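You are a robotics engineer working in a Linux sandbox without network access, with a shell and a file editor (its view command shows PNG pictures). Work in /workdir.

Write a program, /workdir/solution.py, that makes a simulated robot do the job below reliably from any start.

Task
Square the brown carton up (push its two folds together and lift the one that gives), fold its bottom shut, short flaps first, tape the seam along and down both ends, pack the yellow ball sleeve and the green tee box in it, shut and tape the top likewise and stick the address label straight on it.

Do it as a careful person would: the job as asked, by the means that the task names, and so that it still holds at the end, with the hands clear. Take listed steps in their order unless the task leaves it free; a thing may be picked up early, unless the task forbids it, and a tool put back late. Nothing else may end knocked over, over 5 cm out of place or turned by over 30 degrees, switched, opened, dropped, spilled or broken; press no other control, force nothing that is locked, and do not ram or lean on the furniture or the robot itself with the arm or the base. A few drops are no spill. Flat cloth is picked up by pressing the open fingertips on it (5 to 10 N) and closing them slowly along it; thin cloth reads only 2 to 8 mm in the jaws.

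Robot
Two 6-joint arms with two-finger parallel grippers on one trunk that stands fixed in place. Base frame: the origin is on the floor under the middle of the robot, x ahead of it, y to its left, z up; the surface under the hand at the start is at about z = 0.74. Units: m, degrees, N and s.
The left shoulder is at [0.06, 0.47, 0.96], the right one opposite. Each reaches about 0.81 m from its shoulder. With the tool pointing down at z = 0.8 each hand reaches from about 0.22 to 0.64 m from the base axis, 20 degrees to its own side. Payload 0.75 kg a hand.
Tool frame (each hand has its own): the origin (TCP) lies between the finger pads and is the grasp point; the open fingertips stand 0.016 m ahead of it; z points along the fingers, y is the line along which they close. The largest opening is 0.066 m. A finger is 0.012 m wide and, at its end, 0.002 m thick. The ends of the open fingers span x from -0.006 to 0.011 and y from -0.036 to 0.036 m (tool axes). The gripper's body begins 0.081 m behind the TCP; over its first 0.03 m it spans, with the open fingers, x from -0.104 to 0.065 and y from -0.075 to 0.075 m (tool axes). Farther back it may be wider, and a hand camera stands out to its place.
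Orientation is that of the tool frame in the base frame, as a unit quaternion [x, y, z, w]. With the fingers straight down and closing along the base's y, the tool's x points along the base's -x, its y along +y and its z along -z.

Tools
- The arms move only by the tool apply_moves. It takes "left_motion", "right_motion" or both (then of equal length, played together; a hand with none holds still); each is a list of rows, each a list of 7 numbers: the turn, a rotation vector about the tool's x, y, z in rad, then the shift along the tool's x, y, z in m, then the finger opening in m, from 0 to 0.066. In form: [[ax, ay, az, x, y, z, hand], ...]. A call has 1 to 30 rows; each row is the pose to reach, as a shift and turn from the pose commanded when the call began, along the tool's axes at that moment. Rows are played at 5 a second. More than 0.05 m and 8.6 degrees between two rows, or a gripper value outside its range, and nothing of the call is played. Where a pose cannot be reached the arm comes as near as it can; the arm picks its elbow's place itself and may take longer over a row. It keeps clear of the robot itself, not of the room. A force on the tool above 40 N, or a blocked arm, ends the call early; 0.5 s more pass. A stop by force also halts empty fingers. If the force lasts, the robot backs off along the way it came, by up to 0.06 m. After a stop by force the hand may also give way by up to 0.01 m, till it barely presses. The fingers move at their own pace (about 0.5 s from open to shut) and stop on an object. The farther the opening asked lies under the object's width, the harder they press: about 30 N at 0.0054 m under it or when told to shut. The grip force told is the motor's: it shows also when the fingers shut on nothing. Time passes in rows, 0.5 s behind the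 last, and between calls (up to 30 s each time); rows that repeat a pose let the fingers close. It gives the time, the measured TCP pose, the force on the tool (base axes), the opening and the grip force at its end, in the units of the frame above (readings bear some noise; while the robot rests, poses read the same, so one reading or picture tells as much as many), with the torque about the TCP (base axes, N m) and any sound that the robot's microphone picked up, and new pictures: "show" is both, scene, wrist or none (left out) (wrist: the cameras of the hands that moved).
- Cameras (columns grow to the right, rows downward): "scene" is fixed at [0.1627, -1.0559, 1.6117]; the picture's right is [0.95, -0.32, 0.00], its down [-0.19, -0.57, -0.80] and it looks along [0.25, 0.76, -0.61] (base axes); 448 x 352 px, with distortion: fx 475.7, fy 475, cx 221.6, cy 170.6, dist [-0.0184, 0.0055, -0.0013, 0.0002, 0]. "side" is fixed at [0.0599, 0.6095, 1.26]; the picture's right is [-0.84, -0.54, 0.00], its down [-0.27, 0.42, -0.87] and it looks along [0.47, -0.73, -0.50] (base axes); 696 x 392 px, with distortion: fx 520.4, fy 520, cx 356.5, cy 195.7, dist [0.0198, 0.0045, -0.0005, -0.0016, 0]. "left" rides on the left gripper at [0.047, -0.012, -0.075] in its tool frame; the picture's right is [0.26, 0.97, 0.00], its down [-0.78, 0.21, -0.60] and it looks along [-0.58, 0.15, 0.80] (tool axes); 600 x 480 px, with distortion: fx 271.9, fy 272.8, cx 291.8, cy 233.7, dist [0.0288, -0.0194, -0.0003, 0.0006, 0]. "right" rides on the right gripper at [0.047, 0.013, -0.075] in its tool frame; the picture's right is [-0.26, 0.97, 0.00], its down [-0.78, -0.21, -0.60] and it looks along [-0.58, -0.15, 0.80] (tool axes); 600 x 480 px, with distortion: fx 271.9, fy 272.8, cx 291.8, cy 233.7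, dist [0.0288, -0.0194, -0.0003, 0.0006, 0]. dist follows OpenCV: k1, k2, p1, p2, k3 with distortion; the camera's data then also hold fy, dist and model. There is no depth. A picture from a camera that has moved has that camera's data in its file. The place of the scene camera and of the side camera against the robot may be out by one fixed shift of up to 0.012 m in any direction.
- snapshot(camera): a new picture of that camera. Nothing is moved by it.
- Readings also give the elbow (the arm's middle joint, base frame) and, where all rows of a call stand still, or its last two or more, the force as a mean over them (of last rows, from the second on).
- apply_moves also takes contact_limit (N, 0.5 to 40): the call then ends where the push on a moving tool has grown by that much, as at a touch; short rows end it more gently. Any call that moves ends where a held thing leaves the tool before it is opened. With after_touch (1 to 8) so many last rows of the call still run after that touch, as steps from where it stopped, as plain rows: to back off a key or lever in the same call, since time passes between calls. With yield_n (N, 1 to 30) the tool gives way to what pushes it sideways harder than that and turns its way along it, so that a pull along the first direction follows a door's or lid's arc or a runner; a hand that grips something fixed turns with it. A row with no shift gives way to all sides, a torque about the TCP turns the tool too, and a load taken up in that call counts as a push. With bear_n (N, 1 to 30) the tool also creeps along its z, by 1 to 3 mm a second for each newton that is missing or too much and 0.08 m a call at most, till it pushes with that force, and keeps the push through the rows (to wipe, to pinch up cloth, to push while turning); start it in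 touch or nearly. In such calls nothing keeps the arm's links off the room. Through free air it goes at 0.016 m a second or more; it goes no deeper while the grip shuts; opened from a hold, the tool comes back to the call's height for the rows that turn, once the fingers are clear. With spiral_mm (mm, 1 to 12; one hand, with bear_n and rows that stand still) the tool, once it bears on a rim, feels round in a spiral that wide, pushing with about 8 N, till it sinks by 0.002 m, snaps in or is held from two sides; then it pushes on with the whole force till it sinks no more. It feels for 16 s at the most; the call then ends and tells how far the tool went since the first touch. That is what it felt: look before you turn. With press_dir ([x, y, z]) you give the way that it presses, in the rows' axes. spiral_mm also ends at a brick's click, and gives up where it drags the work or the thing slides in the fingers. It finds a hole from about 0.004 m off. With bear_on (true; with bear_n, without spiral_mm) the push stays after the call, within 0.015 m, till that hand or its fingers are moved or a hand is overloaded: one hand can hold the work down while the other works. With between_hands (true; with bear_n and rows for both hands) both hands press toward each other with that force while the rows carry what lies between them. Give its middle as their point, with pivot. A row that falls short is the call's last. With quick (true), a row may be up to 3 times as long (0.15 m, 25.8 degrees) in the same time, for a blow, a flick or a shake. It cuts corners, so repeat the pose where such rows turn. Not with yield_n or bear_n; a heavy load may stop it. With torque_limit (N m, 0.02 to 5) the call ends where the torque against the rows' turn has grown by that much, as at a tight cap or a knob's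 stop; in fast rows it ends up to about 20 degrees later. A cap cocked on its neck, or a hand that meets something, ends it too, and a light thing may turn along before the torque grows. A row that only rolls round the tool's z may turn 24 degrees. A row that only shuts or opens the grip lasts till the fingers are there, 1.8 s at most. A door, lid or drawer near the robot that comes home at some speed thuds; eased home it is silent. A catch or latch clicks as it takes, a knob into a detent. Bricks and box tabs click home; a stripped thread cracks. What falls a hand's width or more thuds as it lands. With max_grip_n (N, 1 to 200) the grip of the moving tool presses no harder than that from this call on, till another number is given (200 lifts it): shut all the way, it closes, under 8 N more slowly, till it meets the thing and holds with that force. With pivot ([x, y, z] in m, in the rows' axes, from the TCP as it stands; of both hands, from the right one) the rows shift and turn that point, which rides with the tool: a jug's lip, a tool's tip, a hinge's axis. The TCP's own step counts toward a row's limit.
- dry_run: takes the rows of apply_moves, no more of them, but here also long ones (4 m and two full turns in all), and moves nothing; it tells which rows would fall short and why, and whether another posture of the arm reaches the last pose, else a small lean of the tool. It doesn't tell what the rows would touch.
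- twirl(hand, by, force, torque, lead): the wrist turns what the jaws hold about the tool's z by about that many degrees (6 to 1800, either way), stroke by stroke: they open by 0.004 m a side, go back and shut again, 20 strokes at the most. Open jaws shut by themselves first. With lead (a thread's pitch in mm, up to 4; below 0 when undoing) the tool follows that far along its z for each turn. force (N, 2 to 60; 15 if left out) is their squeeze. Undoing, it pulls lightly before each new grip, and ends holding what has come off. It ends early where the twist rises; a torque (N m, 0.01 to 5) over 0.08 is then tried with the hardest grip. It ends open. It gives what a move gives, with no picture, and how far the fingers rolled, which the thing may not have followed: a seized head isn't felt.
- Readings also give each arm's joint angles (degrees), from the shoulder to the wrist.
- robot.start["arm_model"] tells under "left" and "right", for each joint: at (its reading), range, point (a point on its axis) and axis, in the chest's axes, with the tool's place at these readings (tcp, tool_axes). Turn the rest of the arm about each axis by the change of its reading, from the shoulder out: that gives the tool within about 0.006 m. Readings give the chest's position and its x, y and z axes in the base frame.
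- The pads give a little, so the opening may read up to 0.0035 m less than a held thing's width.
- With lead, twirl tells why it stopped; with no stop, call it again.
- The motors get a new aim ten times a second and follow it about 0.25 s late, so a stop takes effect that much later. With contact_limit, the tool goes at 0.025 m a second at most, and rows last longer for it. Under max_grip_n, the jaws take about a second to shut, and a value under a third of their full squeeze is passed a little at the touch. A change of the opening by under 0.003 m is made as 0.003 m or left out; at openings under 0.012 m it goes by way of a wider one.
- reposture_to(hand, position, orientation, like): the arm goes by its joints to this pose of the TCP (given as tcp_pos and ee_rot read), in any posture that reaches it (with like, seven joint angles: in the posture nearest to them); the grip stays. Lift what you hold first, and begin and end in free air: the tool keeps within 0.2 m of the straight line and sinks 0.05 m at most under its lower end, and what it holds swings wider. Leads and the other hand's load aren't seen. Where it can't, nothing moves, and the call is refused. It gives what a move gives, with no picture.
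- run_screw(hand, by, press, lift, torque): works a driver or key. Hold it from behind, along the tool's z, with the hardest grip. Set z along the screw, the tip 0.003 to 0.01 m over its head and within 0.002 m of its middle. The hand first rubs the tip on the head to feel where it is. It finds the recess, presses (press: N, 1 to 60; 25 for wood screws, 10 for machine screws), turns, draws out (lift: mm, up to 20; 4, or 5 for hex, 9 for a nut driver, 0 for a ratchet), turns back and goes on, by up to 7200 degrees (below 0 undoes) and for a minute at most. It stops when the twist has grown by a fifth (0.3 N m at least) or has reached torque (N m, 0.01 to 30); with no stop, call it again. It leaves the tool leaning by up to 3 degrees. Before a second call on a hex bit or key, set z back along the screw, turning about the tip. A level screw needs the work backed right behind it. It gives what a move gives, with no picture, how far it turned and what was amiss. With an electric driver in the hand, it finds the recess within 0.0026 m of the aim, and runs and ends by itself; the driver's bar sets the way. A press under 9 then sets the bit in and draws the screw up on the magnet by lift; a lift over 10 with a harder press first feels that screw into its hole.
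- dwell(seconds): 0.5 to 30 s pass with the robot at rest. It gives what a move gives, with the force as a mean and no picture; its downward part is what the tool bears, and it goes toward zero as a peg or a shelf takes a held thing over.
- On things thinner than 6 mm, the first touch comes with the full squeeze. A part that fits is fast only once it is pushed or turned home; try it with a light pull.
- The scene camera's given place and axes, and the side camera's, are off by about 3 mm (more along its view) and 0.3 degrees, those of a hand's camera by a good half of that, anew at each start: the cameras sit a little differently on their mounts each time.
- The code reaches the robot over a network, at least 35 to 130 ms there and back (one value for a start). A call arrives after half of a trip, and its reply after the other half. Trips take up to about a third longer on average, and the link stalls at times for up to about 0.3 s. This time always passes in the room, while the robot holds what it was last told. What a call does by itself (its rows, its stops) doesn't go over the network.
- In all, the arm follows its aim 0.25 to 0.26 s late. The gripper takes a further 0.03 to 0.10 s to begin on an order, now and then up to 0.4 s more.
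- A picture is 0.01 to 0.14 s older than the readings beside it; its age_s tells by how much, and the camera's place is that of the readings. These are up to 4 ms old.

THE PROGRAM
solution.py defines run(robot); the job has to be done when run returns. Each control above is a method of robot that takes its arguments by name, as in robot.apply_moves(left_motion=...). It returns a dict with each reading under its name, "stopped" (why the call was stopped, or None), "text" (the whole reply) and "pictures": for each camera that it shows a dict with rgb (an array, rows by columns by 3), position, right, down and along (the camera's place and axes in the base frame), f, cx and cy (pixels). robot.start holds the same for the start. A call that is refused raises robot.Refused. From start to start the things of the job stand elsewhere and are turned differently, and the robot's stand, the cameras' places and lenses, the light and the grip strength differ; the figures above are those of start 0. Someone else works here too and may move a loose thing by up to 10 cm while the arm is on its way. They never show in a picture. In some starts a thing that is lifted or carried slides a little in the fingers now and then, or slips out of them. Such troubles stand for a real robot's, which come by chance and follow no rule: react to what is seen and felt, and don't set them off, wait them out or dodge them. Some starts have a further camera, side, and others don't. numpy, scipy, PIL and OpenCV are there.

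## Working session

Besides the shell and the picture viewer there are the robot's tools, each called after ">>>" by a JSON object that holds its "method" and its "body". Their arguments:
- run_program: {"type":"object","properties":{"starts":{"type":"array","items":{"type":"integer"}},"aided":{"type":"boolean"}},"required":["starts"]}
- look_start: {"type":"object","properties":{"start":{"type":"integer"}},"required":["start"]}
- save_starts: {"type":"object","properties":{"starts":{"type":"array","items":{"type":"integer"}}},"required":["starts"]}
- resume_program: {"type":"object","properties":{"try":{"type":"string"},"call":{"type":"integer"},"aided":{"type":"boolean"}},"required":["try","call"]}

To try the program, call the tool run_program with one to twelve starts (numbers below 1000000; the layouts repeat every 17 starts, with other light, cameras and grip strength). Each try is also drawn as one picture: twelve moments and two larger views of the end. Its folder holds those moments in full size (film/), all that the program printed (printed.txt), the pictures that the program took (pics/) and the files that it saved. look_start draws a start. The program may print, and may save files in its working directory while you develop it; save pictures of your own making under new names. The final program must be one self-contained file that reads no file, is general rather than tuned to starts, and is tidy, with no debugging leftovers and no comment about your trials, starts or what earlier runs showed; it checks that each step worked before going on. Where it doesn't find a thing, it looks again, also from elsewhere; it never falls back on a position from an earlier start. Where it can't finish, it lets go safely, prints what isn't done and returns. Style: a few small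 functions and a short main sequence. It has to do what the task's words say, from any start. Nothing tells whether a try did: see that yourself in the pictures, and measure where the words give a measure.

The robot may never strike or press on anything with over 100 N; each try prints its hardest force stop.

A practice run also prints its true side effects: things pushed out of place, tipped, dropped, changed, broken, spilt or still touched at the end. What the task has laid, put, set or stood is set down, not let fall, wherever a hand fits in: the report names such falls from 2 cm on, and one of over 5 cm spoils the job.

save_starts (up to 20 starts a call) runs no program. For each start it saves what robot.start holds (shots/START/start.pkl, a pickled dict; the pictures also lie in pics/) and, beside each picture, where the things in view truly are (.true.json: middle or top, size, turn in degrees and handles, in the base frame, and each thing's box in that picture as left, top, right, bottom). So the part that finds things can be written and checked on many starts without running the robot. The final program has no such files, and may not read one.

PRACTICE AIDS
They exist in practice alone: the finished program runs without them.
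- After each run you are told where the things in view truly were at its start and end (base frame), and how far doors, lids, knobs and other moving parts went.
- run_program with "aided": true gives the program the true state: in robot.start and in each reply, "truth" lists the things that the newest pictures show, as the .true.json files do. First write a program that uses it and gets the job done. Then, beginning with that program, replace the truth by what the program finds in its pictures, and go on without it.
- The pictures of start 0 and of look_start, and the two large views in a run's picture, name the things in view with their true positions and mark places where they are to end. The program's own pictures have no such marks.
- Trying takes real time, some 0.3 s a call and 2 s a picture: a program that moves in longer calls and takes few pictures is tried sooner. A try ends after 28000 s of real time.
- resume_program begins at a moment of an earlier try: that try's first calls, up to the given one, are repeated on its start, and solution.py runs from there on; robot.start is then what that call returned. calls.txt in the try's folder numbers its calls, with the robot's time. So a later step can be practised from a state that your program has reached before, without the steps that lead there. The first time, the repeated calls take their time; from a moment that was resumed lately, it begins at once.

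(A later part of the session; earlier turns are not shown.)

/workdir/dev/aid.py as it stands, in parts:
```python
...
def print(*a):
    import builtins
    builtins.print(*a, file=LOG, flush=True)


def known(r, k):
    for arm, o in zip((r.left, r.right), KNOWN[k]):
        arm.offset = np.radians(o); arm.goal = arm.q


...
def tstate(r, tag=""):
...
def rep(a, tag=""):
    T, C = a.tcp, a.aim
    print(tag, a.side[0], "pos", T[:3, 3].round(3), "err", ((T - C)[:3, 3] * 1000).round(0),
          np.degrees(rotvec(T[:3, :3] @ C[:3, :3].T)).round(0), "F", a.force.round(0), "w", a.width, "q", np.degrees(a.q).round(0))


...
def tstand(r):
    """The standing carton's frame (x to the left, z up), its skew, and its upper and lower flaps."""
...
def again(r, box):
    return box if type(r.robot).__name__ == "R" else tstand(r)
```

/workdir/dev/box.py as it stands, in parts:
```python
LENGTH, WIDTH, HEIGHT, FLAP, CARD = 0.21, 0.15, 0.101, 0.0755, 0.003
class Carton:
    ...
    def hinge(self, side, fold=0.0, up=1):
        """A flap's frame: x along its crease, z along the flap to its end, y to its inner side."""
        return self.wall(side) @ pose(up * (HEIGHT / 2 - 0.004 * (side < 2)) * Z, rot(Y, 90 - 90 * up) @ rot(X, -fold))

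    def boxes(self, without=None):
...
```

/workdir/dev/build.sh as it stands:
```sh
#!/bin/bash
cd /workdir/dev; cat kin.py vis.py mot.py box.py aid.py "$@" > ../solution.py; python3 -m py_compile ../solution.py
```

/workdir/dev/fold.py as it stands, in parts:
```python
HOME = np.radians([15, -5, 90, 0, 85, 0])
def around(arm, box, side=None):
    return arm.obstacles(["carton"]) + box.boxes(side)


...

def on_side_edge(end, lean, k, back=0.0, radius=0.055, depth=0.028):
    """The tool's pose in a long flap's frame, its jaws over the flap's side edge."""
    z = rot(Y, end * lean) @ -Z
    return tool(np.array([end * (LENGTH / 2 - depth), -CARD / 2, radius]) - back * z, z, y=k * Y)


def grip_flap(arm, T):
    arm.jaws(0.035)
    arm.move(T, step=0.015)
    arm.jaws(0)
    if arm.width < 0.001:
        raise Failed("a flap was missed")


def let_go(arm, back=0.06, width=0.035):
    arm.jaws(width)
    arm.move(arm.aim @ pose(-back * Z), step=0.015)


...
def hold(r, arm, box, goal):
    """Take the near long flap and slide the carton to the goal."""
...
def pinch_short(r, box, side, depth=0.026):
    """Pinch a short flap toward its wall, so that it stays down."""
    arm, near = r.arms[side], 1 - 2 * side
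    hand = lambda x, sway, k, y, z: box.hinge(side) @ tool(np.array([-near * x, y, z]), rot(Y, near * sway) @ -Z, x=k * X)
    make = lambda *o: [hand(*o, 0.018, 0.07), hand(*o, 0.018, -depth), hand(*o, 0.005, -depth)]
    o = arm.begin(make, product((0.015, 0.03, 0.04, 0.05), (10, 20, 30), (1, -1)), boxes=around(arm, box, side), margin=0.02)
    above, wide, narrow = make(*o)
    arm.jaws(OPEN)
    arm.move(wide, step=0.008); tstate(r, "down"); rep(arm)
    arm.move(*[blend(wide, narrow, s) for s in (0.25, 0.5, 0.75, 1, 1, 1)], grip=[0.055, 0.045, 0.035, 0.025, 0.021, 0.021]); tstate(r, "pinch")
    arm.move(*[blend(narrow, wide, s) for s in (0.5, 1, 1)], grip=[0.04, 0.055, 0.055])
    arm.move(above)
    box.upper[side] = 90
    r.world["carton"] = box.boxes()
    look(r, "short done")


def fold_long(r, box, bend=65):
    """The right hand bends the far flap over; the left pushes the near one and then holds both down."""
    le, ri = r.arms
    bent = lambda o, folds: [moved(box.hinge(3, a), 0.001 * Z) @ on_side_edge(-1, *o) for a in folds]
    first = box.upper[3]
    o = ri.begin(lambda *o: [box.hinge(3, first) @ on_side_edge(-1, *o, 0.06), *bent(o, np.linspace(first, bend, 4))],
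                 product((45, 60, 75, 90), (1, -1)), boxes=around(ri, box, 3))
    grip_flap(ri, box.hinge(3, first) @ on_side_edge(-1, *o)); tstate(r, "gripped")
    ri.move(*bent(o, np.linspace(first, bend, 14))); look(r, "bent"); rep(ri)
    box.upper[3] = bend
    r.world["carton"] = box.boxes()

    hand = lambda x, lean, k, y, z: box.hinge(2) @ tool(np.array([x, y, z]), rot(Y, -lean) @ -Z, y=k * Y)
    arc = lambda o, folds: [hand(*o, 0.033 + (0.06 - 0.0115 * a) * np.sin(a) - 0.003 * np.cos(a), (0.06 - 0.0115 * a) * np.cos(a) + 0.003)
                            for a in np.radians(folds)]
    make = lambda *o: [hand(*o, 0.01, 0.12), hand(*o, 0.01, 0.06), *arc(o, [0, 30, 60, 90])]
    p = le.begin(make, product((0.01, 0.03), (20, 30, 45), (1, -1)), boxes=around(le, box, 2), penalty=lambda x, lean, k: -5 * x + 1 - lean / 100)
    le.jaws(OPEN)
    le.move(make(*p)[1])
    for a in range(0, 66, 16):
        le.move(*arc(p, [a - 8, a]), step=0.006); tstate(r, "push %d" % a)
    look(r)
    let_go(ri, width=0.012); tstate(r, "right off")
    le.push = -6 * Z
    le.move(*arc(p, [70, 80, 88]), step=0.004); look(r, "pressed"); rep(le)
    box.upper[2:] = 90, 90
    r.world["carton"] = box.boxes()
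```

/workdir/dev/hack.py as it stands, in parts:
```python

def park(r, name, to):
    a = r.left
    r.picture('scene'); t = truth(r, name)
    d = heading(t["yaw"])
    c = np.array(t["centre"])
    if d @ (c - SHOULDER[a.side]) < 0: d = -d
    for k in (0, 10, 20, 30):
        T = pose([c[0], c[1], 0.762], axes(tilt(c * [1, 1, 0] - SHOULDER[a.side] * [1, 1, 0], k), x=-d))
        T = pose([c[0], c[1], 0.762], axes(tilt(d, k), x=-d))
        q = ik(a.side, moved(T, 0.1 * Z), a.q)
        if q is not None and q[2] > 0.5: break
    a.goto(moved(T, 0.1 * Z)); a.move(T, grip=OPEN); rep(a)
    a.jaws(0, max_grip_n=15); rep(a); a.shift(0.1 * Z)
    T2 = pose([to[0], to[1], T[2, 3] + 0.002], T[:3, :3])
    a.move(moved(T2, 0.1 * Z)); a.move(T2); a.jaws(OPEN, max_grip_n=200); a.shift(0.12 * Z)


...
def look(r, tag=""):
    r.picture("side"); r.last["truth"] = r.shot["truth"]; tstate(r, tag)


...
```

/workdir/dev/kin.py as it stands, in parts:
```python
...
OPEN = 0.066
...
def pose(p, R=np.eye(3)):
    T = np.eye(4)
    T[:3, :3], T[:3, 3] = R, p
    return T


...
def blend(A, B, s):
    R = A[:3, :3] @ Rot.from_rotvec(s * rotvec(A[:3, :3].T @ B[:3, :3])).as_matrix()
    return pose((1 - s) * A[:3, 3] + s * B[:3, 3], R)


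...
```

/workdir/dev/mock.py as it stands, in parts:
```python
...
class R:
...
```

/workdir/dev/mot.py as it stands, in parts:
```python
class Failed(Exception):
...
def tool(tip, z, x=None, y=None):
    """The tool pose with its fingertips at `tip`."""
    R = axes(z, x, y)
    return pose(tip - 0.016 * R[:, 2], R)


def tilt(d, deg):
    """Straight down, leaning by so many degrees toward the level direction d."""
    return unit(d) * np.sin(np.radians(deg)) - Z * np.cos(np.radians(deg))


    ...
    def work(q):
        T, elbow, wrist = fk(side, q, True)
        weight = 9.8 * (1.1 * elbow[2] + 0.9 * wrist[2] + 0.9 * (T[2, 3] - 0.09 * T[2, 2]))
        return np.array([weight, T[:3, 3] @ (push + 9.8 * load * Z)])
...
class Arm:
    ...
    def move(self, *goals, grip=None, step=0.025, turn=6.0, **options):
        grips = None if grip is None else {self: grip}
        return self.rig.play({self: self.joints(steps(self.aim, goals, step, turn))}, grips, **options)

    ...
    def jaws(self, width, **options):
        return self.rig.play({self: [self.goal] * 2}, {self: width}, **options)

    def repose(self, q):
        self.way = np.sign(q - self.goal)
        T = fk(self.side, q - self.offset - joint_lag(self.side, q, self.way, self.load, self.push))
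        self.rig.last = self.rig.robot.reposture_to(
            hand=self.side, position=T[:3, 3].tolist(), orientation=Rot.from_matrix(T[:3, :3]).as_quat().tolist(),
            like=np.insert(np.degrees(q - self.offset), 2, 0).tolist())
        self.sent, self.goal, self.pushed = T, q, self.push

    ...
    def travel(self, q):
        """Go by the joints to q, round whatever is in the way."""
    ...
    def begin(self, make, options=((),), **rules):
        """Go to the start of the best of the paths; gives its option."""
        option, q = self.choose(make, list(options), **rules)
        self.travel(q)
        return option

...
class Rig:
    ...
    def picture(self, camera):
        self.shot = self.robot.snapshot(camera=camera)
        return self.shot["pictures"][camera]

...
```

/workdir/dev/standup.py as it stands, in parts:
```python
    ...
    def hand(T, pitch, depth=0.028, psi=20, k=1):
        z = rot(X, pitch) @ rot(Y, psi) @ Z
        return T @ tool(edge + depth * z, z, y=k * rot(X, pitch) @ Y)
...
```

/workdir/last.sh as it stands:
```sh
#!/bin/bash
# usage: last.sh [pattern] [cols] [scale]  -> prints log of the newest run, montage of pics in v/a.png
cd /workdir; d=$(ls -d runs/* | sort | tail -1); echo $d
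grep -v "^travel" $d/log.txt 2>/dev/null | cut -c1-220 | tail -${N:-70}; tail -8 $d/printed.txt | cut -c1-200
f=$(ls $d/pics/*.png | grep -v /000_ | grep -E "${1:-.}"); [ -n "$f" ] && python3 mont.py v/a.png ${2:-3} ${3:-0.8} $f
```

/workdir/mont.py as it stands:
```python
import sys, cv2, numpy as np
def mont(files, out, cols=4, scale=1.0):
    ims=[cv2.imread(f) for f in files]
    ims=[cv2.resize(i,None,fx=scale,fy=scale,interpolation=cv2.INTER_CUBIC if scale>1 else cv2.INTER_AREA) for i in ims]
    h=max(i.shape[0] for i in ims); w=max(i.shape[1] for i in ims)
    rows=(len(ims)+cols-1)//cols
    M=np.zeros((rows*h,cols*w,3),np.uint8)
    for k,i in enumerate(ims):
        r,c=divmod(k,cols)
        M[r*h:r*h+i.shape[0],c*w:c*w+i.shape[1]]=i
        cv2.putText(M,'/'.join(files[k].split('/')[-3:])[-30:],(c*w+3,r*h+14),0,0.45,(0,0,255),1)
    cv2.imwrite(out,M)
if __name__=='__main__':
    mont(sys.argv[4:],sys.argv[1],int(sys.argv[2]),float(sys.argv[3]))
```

View /workdir/v/a.png

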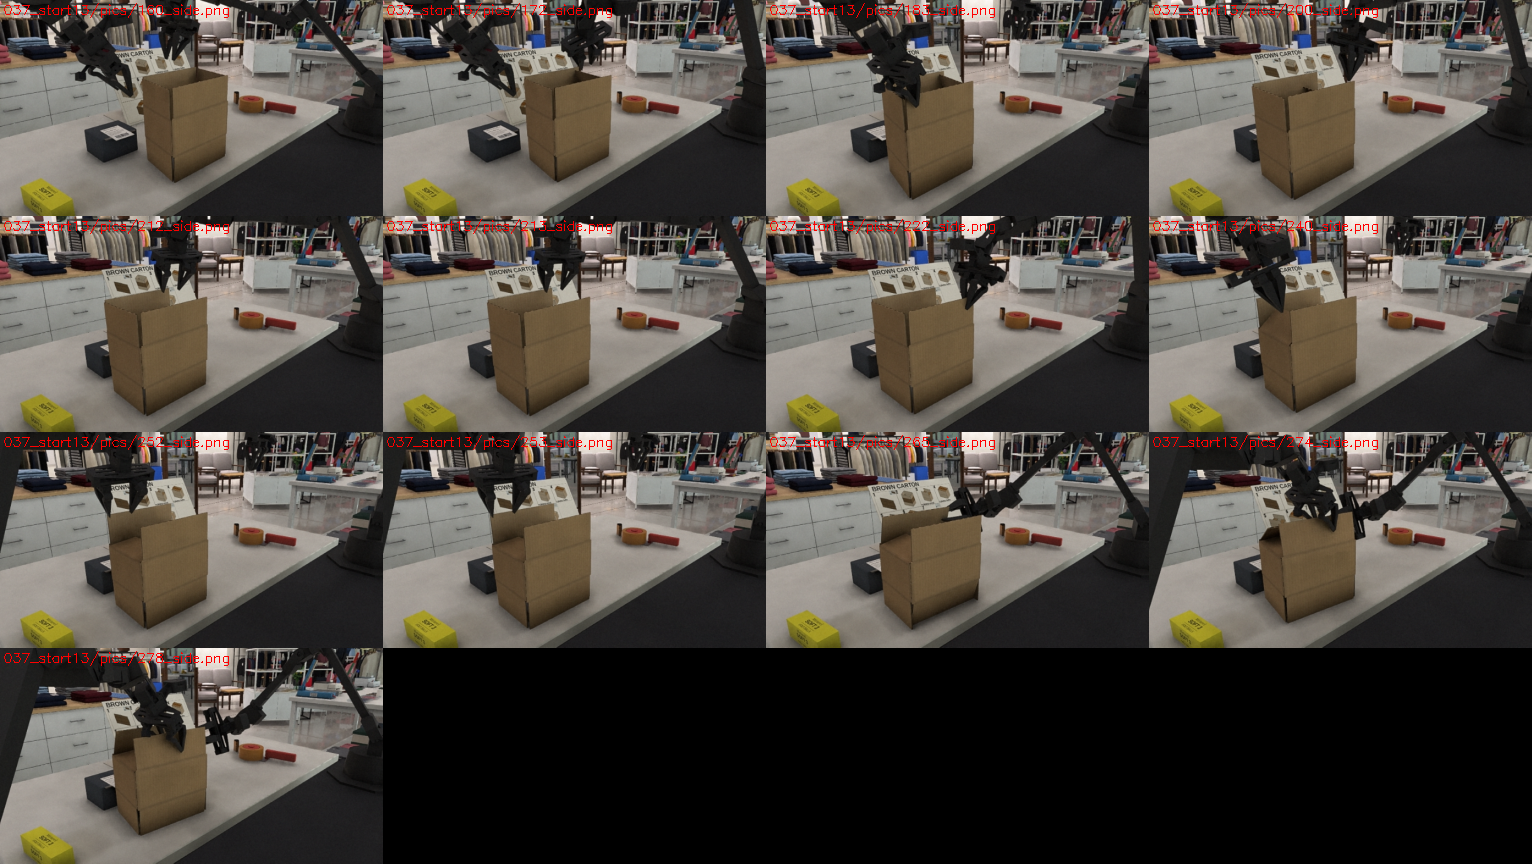

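```bash
cd /workdir/dev && grep -n "34[2-4]\.[0-9] s" ../runs/037_start13/calls.txt
python3 - <<'E'
s=open('fold.py').read()
s=s.replace('''    arm.move(*[blend(wide, narrow, s) for s in (0.25, 0.5, 0.75, 1, 1, 1)], grip=[0.055, 0.045, 0.035, 0.025, 0.021, 0.021]); tstate(r, "pinch")
''','''    arm.move(*[blend(wide, narrow, s) for s in (0.25, 0.5, 0.75)], grip=[0.055, 0.045, 0.035])
    arm.move(narrow, narrow, grip=0.014); tstate(r, "pinch"); print(arm.width)
''').replace("hand(*o, 0.005, -depth)]","hand(*o, 0.002, -depth)]")
s=s.replace('''    box.upper[3] = bend
''','''    box.upper[3] = bend
    if again(r, box).upper[3] < bend - 15: return
''')
open('fold.py','w').write(s)
E
cat > e3.py <<'E'


def run(robot):
    r = Rig(robot); known(r, 13)
    le, ri = r.arms
    ri.repose(ri.goal); le.repose(le.goal)
    box = tstand(r)
    for side in (0, 1):
        pinch_short(r, box, side); r.arms[side].travel(HOME); box = again(r, box)
    fold_long(r, box)
E
./build.sh hack.py fold.py e3.py && python3 mock.py ../runs/031_start13
```

```text
210:210 342.6 s apply_moves
211:211 342.7 s snapshot
212:212 342.7 s snapshot
213:213 343.8 s reposture_to
MOCK ok 45 calls 74 s
```

>>> {"method": "resume_program", "body": {"try": "runs/037_start13", "call": 212, "aided": true}}

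```text
start 13: the program ran to its end; ended at 405 s after 51 calls; force stops 0; side effects: mail carton front bottom is still touched; picture: runs/038_start13/film.png
truly, at the start (base frame, m): brown carton middle [0.48, -0.225, 0.742], turned -90.0 degrees; yellow ball sleeve middle [0.494, 0.112, 0.763], turned -171.0 degrees; brown carton inside top [0.435, -0.225, 0.818], turned -90.0 degrees; green tee box middle [0.455, -0.009, 0.755], turned 73.0 degrees; address label middle [0.601, 0.03, 0.815], turned -90.0 degrees; brown carton back bottom flap middle [0.391, -0.375, 0.751], turned to 0.0 degrees (shut 90.0, open 0.0); brown carton front bottom flap middle [0.391, -0.225, 0.742], turned to 0.0 degrees (shut 90.0, open 0.0); brown carton left bottom flap middle [0.395, -0.195, 0.748], turned to 0.0 degrees (shut 90.0, open 0.0); brown carton right bottom flap middle [0.395, -0.405, 0.744], turned to -0.0 degrees (shut 90.0, open 0.0); brown carton back wall middle [0.48, -0.375, 0.751], turned to 178.0 degrees (shut 90.0, open 0.0); brown carton left wall middle [0.48, -0.195, 0.748], turned to 2.0 degrees (shut 90.0, open 0.0); brown carton right wall middle [0.48, -0.405, 0.744], turned to 2.0 degrees (shut 90.0, open 0.0); brown carton back top flap middle [0.569, -0.375, 0.751], turned to 0.0 degrees (shut 90.0, open 0.0); brown carton left top flap middle [0.565, -0.195, 0.748], turned to 0.0 degrees (shut 90.0, open 0.0); brown carton front top flap middle [0.569, -0.225, 0.742], turned to 0.0 degrees (shut 90.0, open 0.0); brown carton right top flap middle [0.565, -0.405, 0.744], turned to -0.0 degrees (shut 90.0, open 0.0)
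truly, at the end (base frame, m): brown carton middle [0.386, -0.018, 0.866], turned -99.0 degrees; yellow ball sleeve middle [0.479, 0.276, 0.763], turned -172.0 degrees; brown carton inside top [0.462, -0.03, 0.911], turned -99.0 degrees; green tee box middle [0.35, 0.292, 0.755], turned 73.0 degrees; address label middle [0.601, 0.03, 0.816], turned -90.0 degrees; brown carton front bottom flap middle [0.389, -0.019, 0.955], turned to 3.7 degrees (shut 90.0, open 0.0); brown carton right bottom flap middle [0.452, -0.101, 0.914], turned to 88.3 degrees (shut 90.0, open 0.0); brown carton right wall middle [0.445, -0.139, 0.866], turned to 87.5 degrees (shut 90.0, open 0.0); brown carton left bottom flap middle [0.471, 0.035, 0.916], turned to 86.1 degrees (shut 90.0, open 0.0); brown carton back bottom flap middle [0.516, -0.045, 0.949], turned to 34.3 degrees (shut 90.0, open 0.0); brown carton back wall middle [0.537, -0.048, 0.866], turned to 92.5 degrees (shut 90.0, open 0.0); brown carton left wall middle [0.478, 0.072, 0.866], turned to 87.5 degrees (shut 90.0, open 0.0); brown carton right top flap middle [0.445, -0.139, 0.782], turned to 0.0 degrees (shut 90.0, open 0.0); brown carton front top flap middle [0.386, -0.018, 0.778], turned to -0.9 degrees (shut 90.0, open 0.0); brown carton left top flap middle [0.478, 0.072, 0.782], turned to 1.2 degrees (shut 90.0, open 0.0); brown carton back top flap middle [0.536, -0.048, 0.778], turned to 0.9 degrees (shut 90.0, open 0.0)
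truly, parts that move: brown carton back bottom flap turns from 90 (shut) to 0 (open) degrees: 0 at the start, -7.2 to 61.8 on the way, 34.3 at the end; brown carton front bottom flap turns from 90 (shut) to 0 (open) degrees: 0 at the start, -0.3 to 9 on the way, 3.7 at the end; brown carton left bottom flap turns from 90 (shut) to 0 (open) degrees: 0 at the start, -0.4 to 158.4 on the way, 86.1 at the end; brown carton right bottom flap turns from 90 (shut) to 0 (open) degrees: -0 at the start, -0.3 to 157.1 on the way, 88.3 at the end; brown carton back wall turns from 90 (shut) to 0 (open) degrees: 178 at the start, 89.9 to 178 on the way, 92.5 at the end; brown carton left wall turns from 90 (shut) to 0 (open) degrees: 2 at the start, 2 to 90.1 on the way, 87.5 at the end; brown carton right wall turns from 90 (shut) to 0 (open) degrees: 2 at the start, 2 to 90.1 on the way, 87.5 at the end; brown carton back top flap turns from 90 (shut) to 0 (open) degrees: 0 at the start, 0 to 1.3 on the way, 0.9 at the end
```

```bash
cd /workdir && ./last.sh . 3 0.7
```

```text
runs/038_start13
 t=344 walls 87.4 87.4 | bot LRFB   84   80    0   -1 | top    1    0    1    1 [0.36, -0.006, 0.866] -90.0 90
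choose left [ 0.05 20.    1.  ] cost 0.07 room 18 [ 48.  37.  49. -14.  80.  45.]
down t=350 walls 87.5 87.5 | bot LRFB  116   80    0   -1 | top    1    0    1    1 [0.361, -0.006, 0.866] -90.0 90
 l pos [0.482 0.074 0.906] err [ 0. -1.  3.] [-0. -0. -0.] F [ 1. -1.  4.] w 0.0659 q [ 48.  39.  64. -16.  63.  50.]
STOP stopped in row 2 (left hand): the held thing left the tool; the commanded pose is now the measured o
pinch t=352 walls 87.3 87.3 | bot LRFB  158   80    0   -1 | top    1    0    1    1 [0.359, -0.001, 0.866] -91.0 90
0.013
short done t=355 walls 87.4 87.4 | bot LRFB   95   80    0   -1 | top    1    0    1    1 [0.359, -0.002, 0.866] -91.0 90
 t=358 walls 87.4 87.4 | bot LRFB   95   80    0   -1 | top    1    0    -    - [0.359, -0.002, 0.866] -91.0 90
choose right [ 0.05 20.   -1.  ] cost 0.13 room 16 [ 47.  34.  55. -16.  79.  52.]
down t=367 walls 87.4 87.4 | bot LRFB   84  119    0   -1 | top    1    0    1    1 [0.359, -0.002, 0.866] -91.0 90
 r pos [ 0.483 -0.098  0.905] err [ 3. -1.  3.] [ 0. -1. -0.] F [-0.  0.  3.] w 0.0655 q [ 47.  36.  68. -17.  63.  57.]
STOP stopped in row 2 (right hand): the held thing left the tool; the commanded pose is now the measured 
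pinch t=369 walls 88.5 88.5 | bot LRFB   84  157    0   -1 | top    1    0    1    1 [0.356, -0.007, 0.866] -91.0 90
0.0149
short done t=372 walls 87.9 87.9 | bot LRFB   84   86    0   -1 | top    1    0    1    1 [0.357, -0.007, 0.866] -91.0 90
 t=376 walls 87.9 87.9 | bot LRFB   84   86    0   -1 | top    1    0    -    - [0.357, -0.007, 0.866] -91.0 90
choose right [90  1] cost 0.07 room 58 [ 13.  36.  95. -80. -79.  50.]
gripped t=386 walls 88.0 88.0 | bot LRFB   84   85    0   -1 | top    1    0    1    1 [0.356, -0.007, 0.867] -92.0 90
bent t=389 walls 88.2 88.2 | bot LRFB   86   89    0   58 | top    1    0    1    1 [0.357, -0.007, 0.866] -93.0 90
 r pos [ 0.459 -0.109  0.947] err [ 3. -1.  5.] [ 1.  1. -0.] F [2. 0. 4.] w 0.0036 q [ 22.  36. 103. -71. -74. -25.]
 t=389 walls 88.2 88.2 | bot LRFB   86   89    0   58 | top    1    0    1    1 [0.357, -0.007, 0.866] -93.0 90
choose left [ 0.03 30.    1.  ] cost 0.59 room 15 [ 52.  31.  51.  19.  74. -41.]
push 0 t=394 walls 88.2 88.2 | bot LRFB   87   89    0   60 | top    1    0    1    1 [0.357, -0.007, 0.866] -93.0 90
push 16 t=396 walls 88.2 88.2 | bot LRFB   87   89    3   61 | top    1    0    1    1 [0.358, -0.007, 0.867] -93.0 90
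push 32 t=397 walls 88.2 88.2 | bot LRFB   87   89    6   61 | top    1    0    0    1 [0.362, -0.008, 0.867] -94.0 90
push 48 t=399 walls 88.8 88.8 | bot LRFB   87   88    8   62 | top    1    0   -2    1 [0.37, -0.009, 0.866] -96.0 90
push 64 t=400 walls 89.2 89.2 | bot LRFB   88   88    9   62 | top    1    0   -2    1 [0.373, -0.01, 0.866] -97.0 90
 t=400 walls 89.2 89.2 | bot LRFB   88   88    9   62 | top    1    0   -2    1 [0.373, -0.01, 0.866] -97.0 90
right off t=403 walls 87.5 87.5 | bot LRFB   86   88    3   34 | top    1    0   -1    1 [0.384, -0.013, 0.868] -101.0 91
pressed t=404 walls 87.5 87.5 | bot LRFB   86   88    4   34 | top    1    0   -1    1 [0.386, -0.018, 0.866] -99.0 90
 l pos [ 0.423 -0.039  0.952] err [-10.  -9.  17.] [-1. -0. -1.] F [-2.  0. 21.] w 0.0661 q [ 48.  43.  51.  24.  65. -51.]
```

View /workdir/v/a.png

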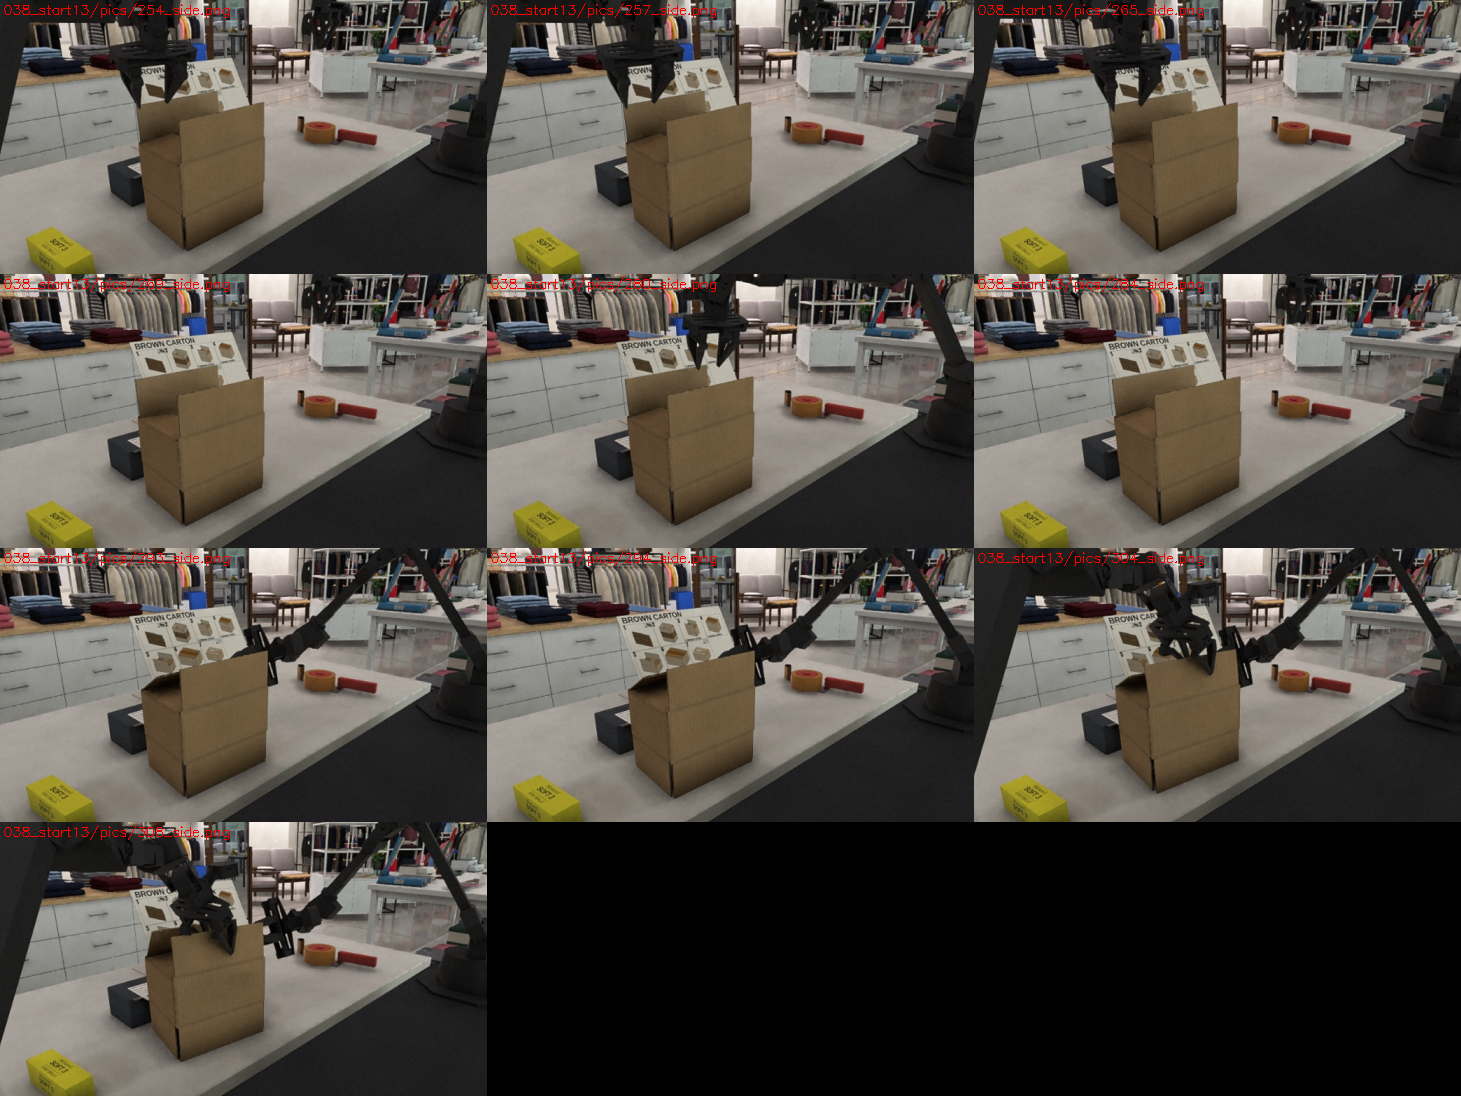

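```bash
cd /workdir/dev
python3 - <<'E'
s=open('fold.py').read()
s=s.replace("grip=0.014)","grip=0.009)").replace("hand(*o, 0.002, -depth)]","hand(*o, 0.0, -depth)]")
s=s.replace("radius=0.055, depth=0.028):","radius=0.06, depth=0.023):")
a=s.index('def fold_long')
s=s[:a]+'''def crease_long(r, box, side, bend=78):
    """The right hand takes a long flap by its side edge and bends it over; it keeps hold."""
    arm, first, end = r.right, box.upper[side], 1 if side == 2 else -1
    bent = lambda o, folds: [box.hinge(side, a) @ on_side_edge(end, *o) for a in folds]
    o = arm.begin(lambda *o: [box.hinge(side, first) @ on_side_edge(end, *o, 0.06), *bent(o, np.linspace(first, bend, 4))],
                  product((60, 75, 90, 105), (1, -1)), boxes=around(arm, box, side), penalty=lambda lean, k: ((lean - 90) / 60) ** 2)
    grip_flap(arm, bent(o, [first])[0]); tstate(r, "gripped")
    arm.move(*bent(o, np.linspace(first, bend, 16))); look(r, "bent"); rep(arm)
    box.upper[side] = bend - 5
    r.world["carton"] = box.boxes()
    return bent(o, np.linspace(bend, 45, 6))


def fold_long(r, box):
    le, ri = r.arms
    ri.move(*crease_long(r, box, 3)); let_go(ri)
    box.upper[3] = 42
    box = again(r, box)
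    crease_long(r, box, 2)
    box = again(r, box)
    hand = lambda lean, k, y, z: box.T @ tool(np.array([0.02, y, HEIGHT / 2 + CARD + z]), tilt(-X, lean), y=k * Y)
    make = lambda *o: [hand(*o, -0.008, 0.1), hand(*o, -0.008, 0.045), hand(*o, -0.004, 0.022), hand(*o, 0, 0)]
    o = le.begin(make, product((20, 30, 40), (1, -1)), boxes=around(le, box), penalty=lambda lean, k: 1 - lean / 100)
    le.jaws(OPEN)
    le.move(make(*o)[1]); tstate(r, "over")
    le.push = -4 * Z
    le.move(make(*o)[2], step=0.004); look(r, "half"); rep(le)
    let_go(ri, width=0.012); tstate(r, "right off")
    le.push = -14 * Z
    le.move(make(*o)[3], step=0.004); look(r, "pressed"); rep(le)
    box.upper[2:] = 90, 90
    r.world["carton"] = box.boxes()
'''
open('fold.py','w').write(s)
E
./build.sh hack.py fold.py e3.py && python3 mock.py ../runs/031_start13;  grep -E "choose" /tmp/mock/log.txt
```

```text
    ~~~~~~~~~^^^^^^^^
  File "solution.py", line 948, in fold_long
    o = le.begin(make, product((20, 30, 40), (1, -1)), boxes=around(le, box), penalty=lambda lean, k: 1 - lean / 100)
  File "solution.py", line 499, in begin
    option, q = self.choose(make, list(options), **rules)
                ~~~~~~~~~~~^^^^^^^^^^^^^^^^^^^^^^^^^^^^^^
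  File "solution.py", line 465, in choose
    raise Failed(f"the {self.side} hand cannot reach {make(*options[0])[-1][:3, 3].round(3)}")
Failed: the left hand cannot reach [ 0.437 -0.079  0.935]

travel right 2 [0.037 0.04 ]
gripped t=296 walls 79.9 79.9 | bot LRFB    0    0    1    0 | top    1    0    2    0 [0.361, -0.092, 0.866] -89.0 90
bent t=299 walls 79.9 79.9 | bot LRFB    0    0    1    0 | top    1    0    2    0 [0.361, -0.092, 0.866] -89.0 90
 r pos [ 0.425 -0.189  0.937] err [3. 0. 6.] [ 1. -1.  0.] F [-7. -5. -3.] w 0.003 q [ 12.  32. 114. 100.  84. 111.]

choose left [ 0.03 30.   -1.  ] cost 2.33 room -1 [  58.   48.   31.  -22.   81. -132.]
choose right [ 0.04 20.   -1.  ] cost 0.24 room 14 [ 39.  19.  79. -16.  70.  53.]
choose right [90 -1] cost 0.08 room 65 [-1. 36. 94. 89. 91. 50.]
choose right [90  1] cost 0.11 room 39 [  4.  17. 130.  93.  88.  33.]
```

>>> {"method": "resume_program", "body": {"try": "runs/037_start13", "call": 212, "aided": true}}

```text
start 13: the program crashed; ended at 344 s after 3 calls; force stops 0; side effects: none; picture: runs/039_start13/film.png
truly, at the start (base frame, m): brown carton middle [0.48, -0.225, 0.742], turned -90.0 degrees; yellow ball sleeve middle [0.494, 0.112, 0.763], turned -171.0 degrees; brown carton inside top [0.435, -0.225, 0.818], turned -90.0 degrees; green tee box middle [0.455, -0.009, 0.755], turned 73.0 degrees; address label middle [0.601, 0.03, 0.815], turned -90.0 degrees; brown carton back bottom flap middle [0.391, -0.375, 0.751], turned to 0.0 degrees (shut 90.0, open 0.0); brown carton front bottom flap middle [0.391, -0.225, 0.742], turned to 0.0 degrees (shut 90.0, open 0.0); brown carton left bottom flap middle [0.395, -0.195, 0.748], turned to 0.0 degrees (shut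 90.0, open 0.0); brown carton right bottom flap middle [0.395, -0.405, 0.744], turned to -0.0 degrees (shut 90.0, open 0.0); brown carton back wall middle [0.48, -0.375, 0.751], turned to 178.0 degrees (shut 90.0, open 0.0); brown carton left wall middle [0.48, -0.195, 0.748], turned to 2.0 degrees (shut 90.0, open 0.0); brown carton right wall middle [0.48, -0.405, 0.744], turned to 2.0 degrees (shut 90.0, open 0.0); brown carton back top flap middle [0.569, -0.375, 0.751], turned to 0.0 degrees (shut 90.0, open 0.0); brown carton left top flap middle [0.565, -0.195, 0.748], turned to 0.0 degrees (shut 90.0, open 0.0); brown carton front top flap middle [0.569, -0.225, 0.742], turned to 0.0 degrees (shut 90.0, open 0.0); brown carton right top flap middle [0.565, -0.405, 0.744], turned to -0.0 degrees (shut 90.0, open 0.0)
truly, at the end (base frame, m): brown carton middle [0.36, -0.006, 0.866], turned -90.0 degrees; yellow ball sleeve middle [0.479, 0.276, 0.763], turned -172.0 degrees; green tee box middle [0.35, 0.292, 0.755], turned 73.0 degrees; address label middle [0.601, 0.03, 0.815], turned -90.0 degrees; brown carton left bottom flap middle [0.436, 0.059, 0.917], turned to 84.4 degrees (shut 90.0, open 0.0); brown carton back bottom flap middle [0.515, -0.013, 0.955], turned to -1.4 degrees (shut 90.0, open 0.0); brown carton front bottom flap middle [0.361, -0.006, 0.955], turned to 0.4 degrees (shut 90.0, open 0.0); brown carton left wall middle [0.438, 0.097, 0.866], turned to 87.4 degrees (shut 90.0, open 0.0); brown carton back wall middle [0.514, -0.013, 0.866], turned to 92.6 degrees (shut 90.0, open 0.0); brown carton right bottom flap middle [0.438, -0.079, 0.92], turned to 79.9 degrees (shut 90.0, open 0.0); brown carton left top flap middle [0.438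, 0.096, 0.782], turned to 1.3 degrees (shut 90.0, open 0.0); brown carton right wall middle [0.436, -0.116, 0.866], turned to 87.4 degrees (shut 90.0, open 0.0); brown carton back top flap middle [0.513, -0.013, 0.778], turned to 0.8 degrees (shut 90.0, open 0.0); brown carton front top flap middle [0.361, -0.006, 0.778], turned to 1.0 degrees (shut 90.0, open 0.0); label feeder middle [0.636, 0.03, 0.777], turned -90.0 degrees; brown carton right top flap middle [0.436, -0.116, 0.782], turned to 0.0 degrees (shut 90.0, open 0.0)
truly, parts that move: brown carton back bottom flap turns from 90 (shut) to 0 (open) degrees: 0 at the start, -1.4 to 0 on the way, -1.4 at the end; brown carton front bottom flap turns from 90 (shut) to 0 (open) degrees: 0 at the start, 0 to 0.4 on the way, 0.4 at the end; brown carton left bottom flap turns from 90 (shut) to 0 (open) degrees: 0 at the start, 0 to 84.4 on the way, 84.4 at the end; brown carton right bottom flap turns from 90 (shut) to 0 (open) degrees: -0 at the start, -0 to 79.9 on the way, 79.9 at the end; brown carton back wall turns from 90 (shut) to 0 (open) degrees: 178 at the start, 92.6 to 178 on the way, 92.6 at the end; brown carton left wall turns from 90 (shut) to 0 (open) degrees: 2 at the start, 2 to 87.4 on the way, 87.4 at the end; brown carton right wall turns from 90 (shut) to 0 (open) degrees: 2 at the start, 2 to 87.4 on the way, 87.4 at the end; brown carton back top flap turns from 90 (shut) to 0 (open) degrees: 0 at the start, 0 to 0.8 on the way, 0.8 at the end
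Traceback (most recent call last):
  File "solution.py", line 964, in run
    box = tstand(r)
  File "solution.py", line 677, in tstand
    look(r); B = tcarton(r); th = wall(r)
                 ~~~~~~~^^^
  File "solution.py", line 620, in tcarton
    return pose(np.array(d["inside"]["top"]) + 0.0445 * R[:, 2], R)
                         ~^^^^^^^^^^
KeyError: 'inside'
```

```bash
cd /workdir && ./last.sh . 4 0.55
```

```text
runs/039_start13
 t=344 walls 87.4 87.4 | bot LRFB   84   80    0   -1 | top    1    0    1    1 [0.36, -0.006, 0.866] -90.0 90
    box = tstand(r)
  File "solution.py", line 677, in tstand
    look(r); B = tcarton(r); th = wall(r)
                 ~~~~~~~^^^
  File "solution.py", line 620, in tcarton
    return pose(np.array(d["inside"]["top"]) + 0.0445 * R[:, 2], R)
                         ~^^^^^^^^^^
KeyError: 'inside'
```

View /workdir/v/a.png

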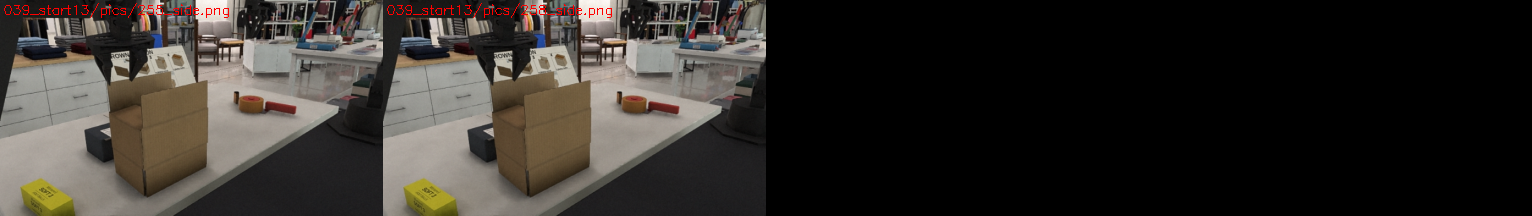

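```bash
cd /workdir/dev && python3 - <<'E'
s=open('aid.py').read()
s=s.replace('''    return pose(np.array(d["inside"]["top"]) + 0.0445 * R[:, 2], R)''','''    return pose(np.array(d[""]["centre"]) + 0.0765 * R[:, 1], R)''')
open('aid.py','w').write(s)
s=open('hack.py').read()
s=s.replace('''    r.picture("side"); r.last["truth"] = r.shot["truth"]; tstate(r, tag)''','''    r.picture("side"); SEEN.update({t["name"]: t for t in r.last.get("truth", []) + r.shot["truth"]}); r.last["truth"] = list(SEEN.values()); tstate(r, tag)''').replace("def park(","SEEN = {}\n\n\ndef park(",1)
open('hack.py','w').write(s)
E
./build.sh hack.py fold.py e3.py && python3 mock.py ../runs/038_start13;  grep -E "choose" /tmp/mock/log.txt
```

```text
MOCK ok 48 calls 81 s
choose left [ 0.05 20.    1.  ] cost 0.07 room 17 [ 48.  37.  49. -14.  80.  46.]
choose right [ 0.05 20.   -1.  ] cost 0.13 room 16 [ 47.  33.  55. -15.  79.  51.]
choose right [90  1] cost 0.07 room 63 [ 12.  37.  92. -82. -80.  52.]
choose right [90 -1] cost 0.10 room 57 [ 20.  18. 128. -73. -79.  32.]
choose left [30  1] cost 0.81 room 11 [ 42.  36.  46.  22.  77. 131.]
```

>>> {"method": "resume_program", "body": {"try": "runs/037_start13", "call": 212, "aided": true}}

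```text
start 13: the program ran to its end; ended at 414 s after 58 calls; force stops 0; side effects: mail carton front bottom is still touched; picture: runs/040_start13/film.png
truly, at the start (base frame, m): brown carton middle [0.48, -0.225, 0.742], turned -90.0 degrees; yellow ball sleeve middle [0.494, 0.112, 0.763], turned -171.0 degrees; brown carton inside top [0.435, -0.225, 0.818], turned -90.0 degrees; green tee box middle [0.455, -0.009, 0.755], turned 73.0 degrees; address label middle [0.601, 0.03, 0.815], turned -90.0 degrees; brown carton back bottom flap middle [0.391, -0.375, 0.751], turned to 0.0 degrees (shut 90.0, open 0.0); brown carton front bottom flap middle [0.391, -0.225, 0.742], turned to 0.0 degrees (shut 90.0, open 0.0); brown carton left bottom flap middle [0.395, -0.195, 0.748], turned to 0.0 degrees (shut 90.0, open 0.0); brown carton right bottom flap middle [0.395, -0.405, 0.744], turned to -0.0 degrees (shut 90.0, open 0.0); brown carton back wall middle [0.48, -0.375, 0.751], turned to 178.0 degrees (shut 90.0, open 0.0); brown carton left wall middle [0.48, -0.195, 0.748], turned to 2.0 degrees (shut 90.0, open 0.0); brown carton right wall middle [0.48, -0.405, 0.744], turned to 2.0 degrees (shut 90.0, open 0.0); brown carton back top flap middle [0.569, -0.375, 0.751], turned to 0.0 degrees (shut 90.0, open 0.0); brown carton left top flap middle [0.565, -0.195, 0.748], turned to 0.0 degrees (shut 90.0, open 0.0); brown carton front top flap middle [0.569, -0.225, 0.742], turned to 0.0 degrees (shut 90.0, open 0.0); brown carton right top flap middle [0.565, -0.405, 0.744], turned to -0.0 degrees (shut 90.0, open 0.0)
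truly, at the end (base frame, m): brown carton middle [0.374, -0.028, 0.866], turned -92.0 degrees; yellow ball sleeve middle [0.479, 0.276, 0.763], turned -172.0 degrees; brown carton inside top [0.451, -0.031, 0.911], turned -92.0 degrees; green tee box middle [0.35, 0.292, 0.755], turned 73.0 degrees; address label middle [0.601, 0.03, 0.815], turned -90.0 degrees; brown carton left bottom flap middle [0.454, 0.039, 0.915], turned to 88.0 degrees (shut 90.0, open 0.0); brown carton front bottom flap middle [0.409, -0.029, 0.932], turned to 66.4 degrees (shut 90.0, open 0.0); brown carton right bottom flap middle [0.449, -0.099, 0.914], turned to 88.4 degrees (shut 90.0, open 0.0); brown carton right wall middle [0.448, -0.137, 0.866], turned to 90.4 degrees (shut 90.0, open 0.0); brown carton back bottom flap middle [0.506, -0.031, 0.949], turned to 34.7 degrees (shut 90.0, open 0.0); brown carton left wall middle [0.455, 0.077, 0.866], turned to 90.4 degrees (shut 90.0, open 0.0); brown carton back wall middle [0.528, -0.032, 0.866], turned to 89.6 degrees (shut 90.0, open 0.0); brown carton right top flap middle [0.448, -0.137, 0.782], turned to 0.0 degrees (shut 90.0, open 0.0); brown carton left top flap middle [0.455, 0.076, 0.782], turned to 1.2 degrees (shut 90.0, open 0.0); brown carton front top flap middle [0.375, -0.028, 0.778], turned to 0.7 degrees (shut 90.0, open 0.0); brown carton back top flap middle [0.527, -0.032, 0.778], turned to 1.2 degrees (shut 90.0, open 0.0)
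truly, parts that move: brown carton back bottom flap turns from 90 (shut) to 0 (open) degrees: 0 at the start, -1.4 to 74.4 on the way, 34.7 at the end; brown carton front bottom flap turns from 90 (shut) to 0 (open) degrees: 0 at the start, 0 to 74 on the way, 66.4 at the end; brown carton left bottom flap turns from 90 (shut) to 0 (open) degrees: 0 at the start, 0 to 161.1 on the way, 88 at the end; brown carton right bottom flap turns from 90 (shut) to 0 (open) degrees: -0 at the start, -0 to 168.1 on the way, 88.4 at the end; brown carton back wall turns from 90 (shut) to 0 (open) degrees: 178 at the start, 89.2 to 178 on the way, 89.6 at the end; brown carton left wall turns from 90 (shut) to 0 (open) degrees: 2 at the start, 2 to 90.8 on the way, 90.4 at the end; brown carton right wall turns from 90 (shut) to 0 (open) degrees: 2 at the start, 2 to 90.8 on the way, 90.4 at the end; brown carton back top flap turns from 90 (shut) to 0 (open) degrees: 0 at the start, -0.2 to 1.9 on the way, 1.2 at the end
```

```bash
cd /workdir && ./last.sh . 4 0.55
```

```text
runs/040_start13
 t=344 walls 87.4 87.4 | bot LRFB   84   80    0   -1 | top    1    0    1    1 [0.36, -0.006, 0.866] -90.0 90
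choose left [ 0.05 20.    1.  ] cost 0.07 room 17 [ 48.  37.  49. -14.  80.  46.]
down t=350 walls 87.4 87.4 | bot LRFB  116   80    0   -1 | top    1    0    1    1 [0.36, -0.006, 0.866] -90.0 90
 l pos [0.482 0.075 0.906] err [1. 1. 4.] [-1. -0. -0.] F [1. 0. 4.] w 0.0659 q [ 48.  38.  64. -15.  63.  50.]
pinch t=353 walls 87.2 87.2 | bot LRFB  161   80    0   -1 | top    1    0    1    1 [0.358, -0.001, 0.866] -91.0 90
0.0112
short done t=355 walls 87.4 87.4 | bot LRFB  100   80    0   -1 | top    1    0    1    1 [0.357, 0.001, 0.866] -90.0 90
 t=359 walls 87.4 87.4 | bot LRFB  100   80    0   -1 | top    1    0    1    1 [0.357, 0.001, 0.866] -90.0 90
choose right [ 0.05 20.   -1.  ] cost 0.13 room 16 [ 47.  34.  54. -15.  79.  51.]
down t=367 walls 87.4 87.4 | bot LRFB   83  119    0   -1 | top    1    0    1    1 [0.357, 0.001, 0.866] -90.0 90
 r pos [ 0.481 -0.092  0.905] err [ 2. -1.  3.] [ 0. -1. -1.] F [1. 0. 3.] w 0.0655 q [ 47.  37.  67. -17.  64.  57.]
pinch t=369 walls 88.6 88.6 | bot LRFB   82  168    0   -1 | top    1    0    1    1 [0.354, -0.004, 0.866] -90.0 90
0.0094
short done t=372 walls 87.4 87.4 | bot LRFB   82   86    0   -1 | top    1    0    1    1 [0.355, -0.005, 0.866] -91.0 90
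 t=376 walls 87.4 87.4 | bot LRFB   82   86    0   -1 | top    1    0    1    1 [0.355, -0.005, 0.866] -91.0 90
choose right [90  1] cost 0.07 room 63 [ 12.  36.  93. -82. -80.  51.]
gripped t=385 walls 87.4 87.4 | bot LRFB   82   86    0   -1 | top    1    0    1    1 [0.355, -0.005, 0.866] -91.0 90
bent t=389 walls 87.4 87.4 | bot LRFB   88   89    0   74 | top    1    0    2    1 [0.355, -0.005, 0.866] -91.0 90
 r pos [ 0.448 -0.112  0.934] err [ 1. -1.  3.] [ 0.  1. -0.] F [1. 0. 3.] w 0.0029 q [ 22.  37. 104. -71. -76. -41.]
 t=394 walls 87.6 87.6 | bot LRFB   82   88    0   36 | top    1    0    1    1 [0.354, -0.005, 0.866] -91.0 90
choose right [90 -1] cost 0.10 room 57 [ 20.  17. 130. -72. -79.  32.]
gripped t=399 walls 87.6 87.6 | bot LRFB   82   88    0   36 | top    1    0    1    1 [0.354, -0.005, 0.866] -91.0 90
bent t=403 walls 90.2 90.2 | bot LRFB   88   89   73   28 | top    1    0    3    0 [0.358, -0.006, 0.867] -90.0 90
 r pos [ 0.415 -0.104  0.934] err [ 2. -0.  4.] [ 1. -2. -0.] F [-2. -0.  4.] w 0.0031 q [ 25.  34. 111. -68. -76. 109.]
 t=403 walls 90.2 90.2 | bot LRFB   88   89   73   28 | top    1    0    3    0 [0.358, -0.006, 0.867] -90.0 90
choose left [20 -1] cost 1.51 room 10 [ 45.  47.  23.  14.  95. -42.]
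over t=408 walls 90.2 90.2 | bot LRFB   89   89   74   28 | top    1    0    1    0 [0.359, -0.006, 0.868] -91.0 90
half t=410 walls 90.8 90.8 | bot LRFB   88   89   74   39 | top    1    0    1    1 [0.364, -0.007, 0.868] -92.0 91
 l pos [0.433 0.015 0.964] err [-6. -4.  7.] [-1. -0. -1.] F [ 0. -2.  4.] w 0.0652 q [ 46.  39.  51.  15.  75. -48.]
right off t=412 walls 90.5 90.5 | bot LRFB   86   87   42   35 | top    1    0    1    2 [0.373, -0.028, 0.866] -92.0 90
pressed t=414 walls 90.4 90.4 | bot LRFB   88   88   66   35 | top    1    0    1    1 [0.374, -0.028, 0.866] -92.0 90
 l pos [0.434 0.019 0.942] err [-0. -0.  6.] [-1. -0.  1.] F [ 5. -4. 12.] w 0.0655 q [ 45.  39.  56.  15.  70. -48.]
```

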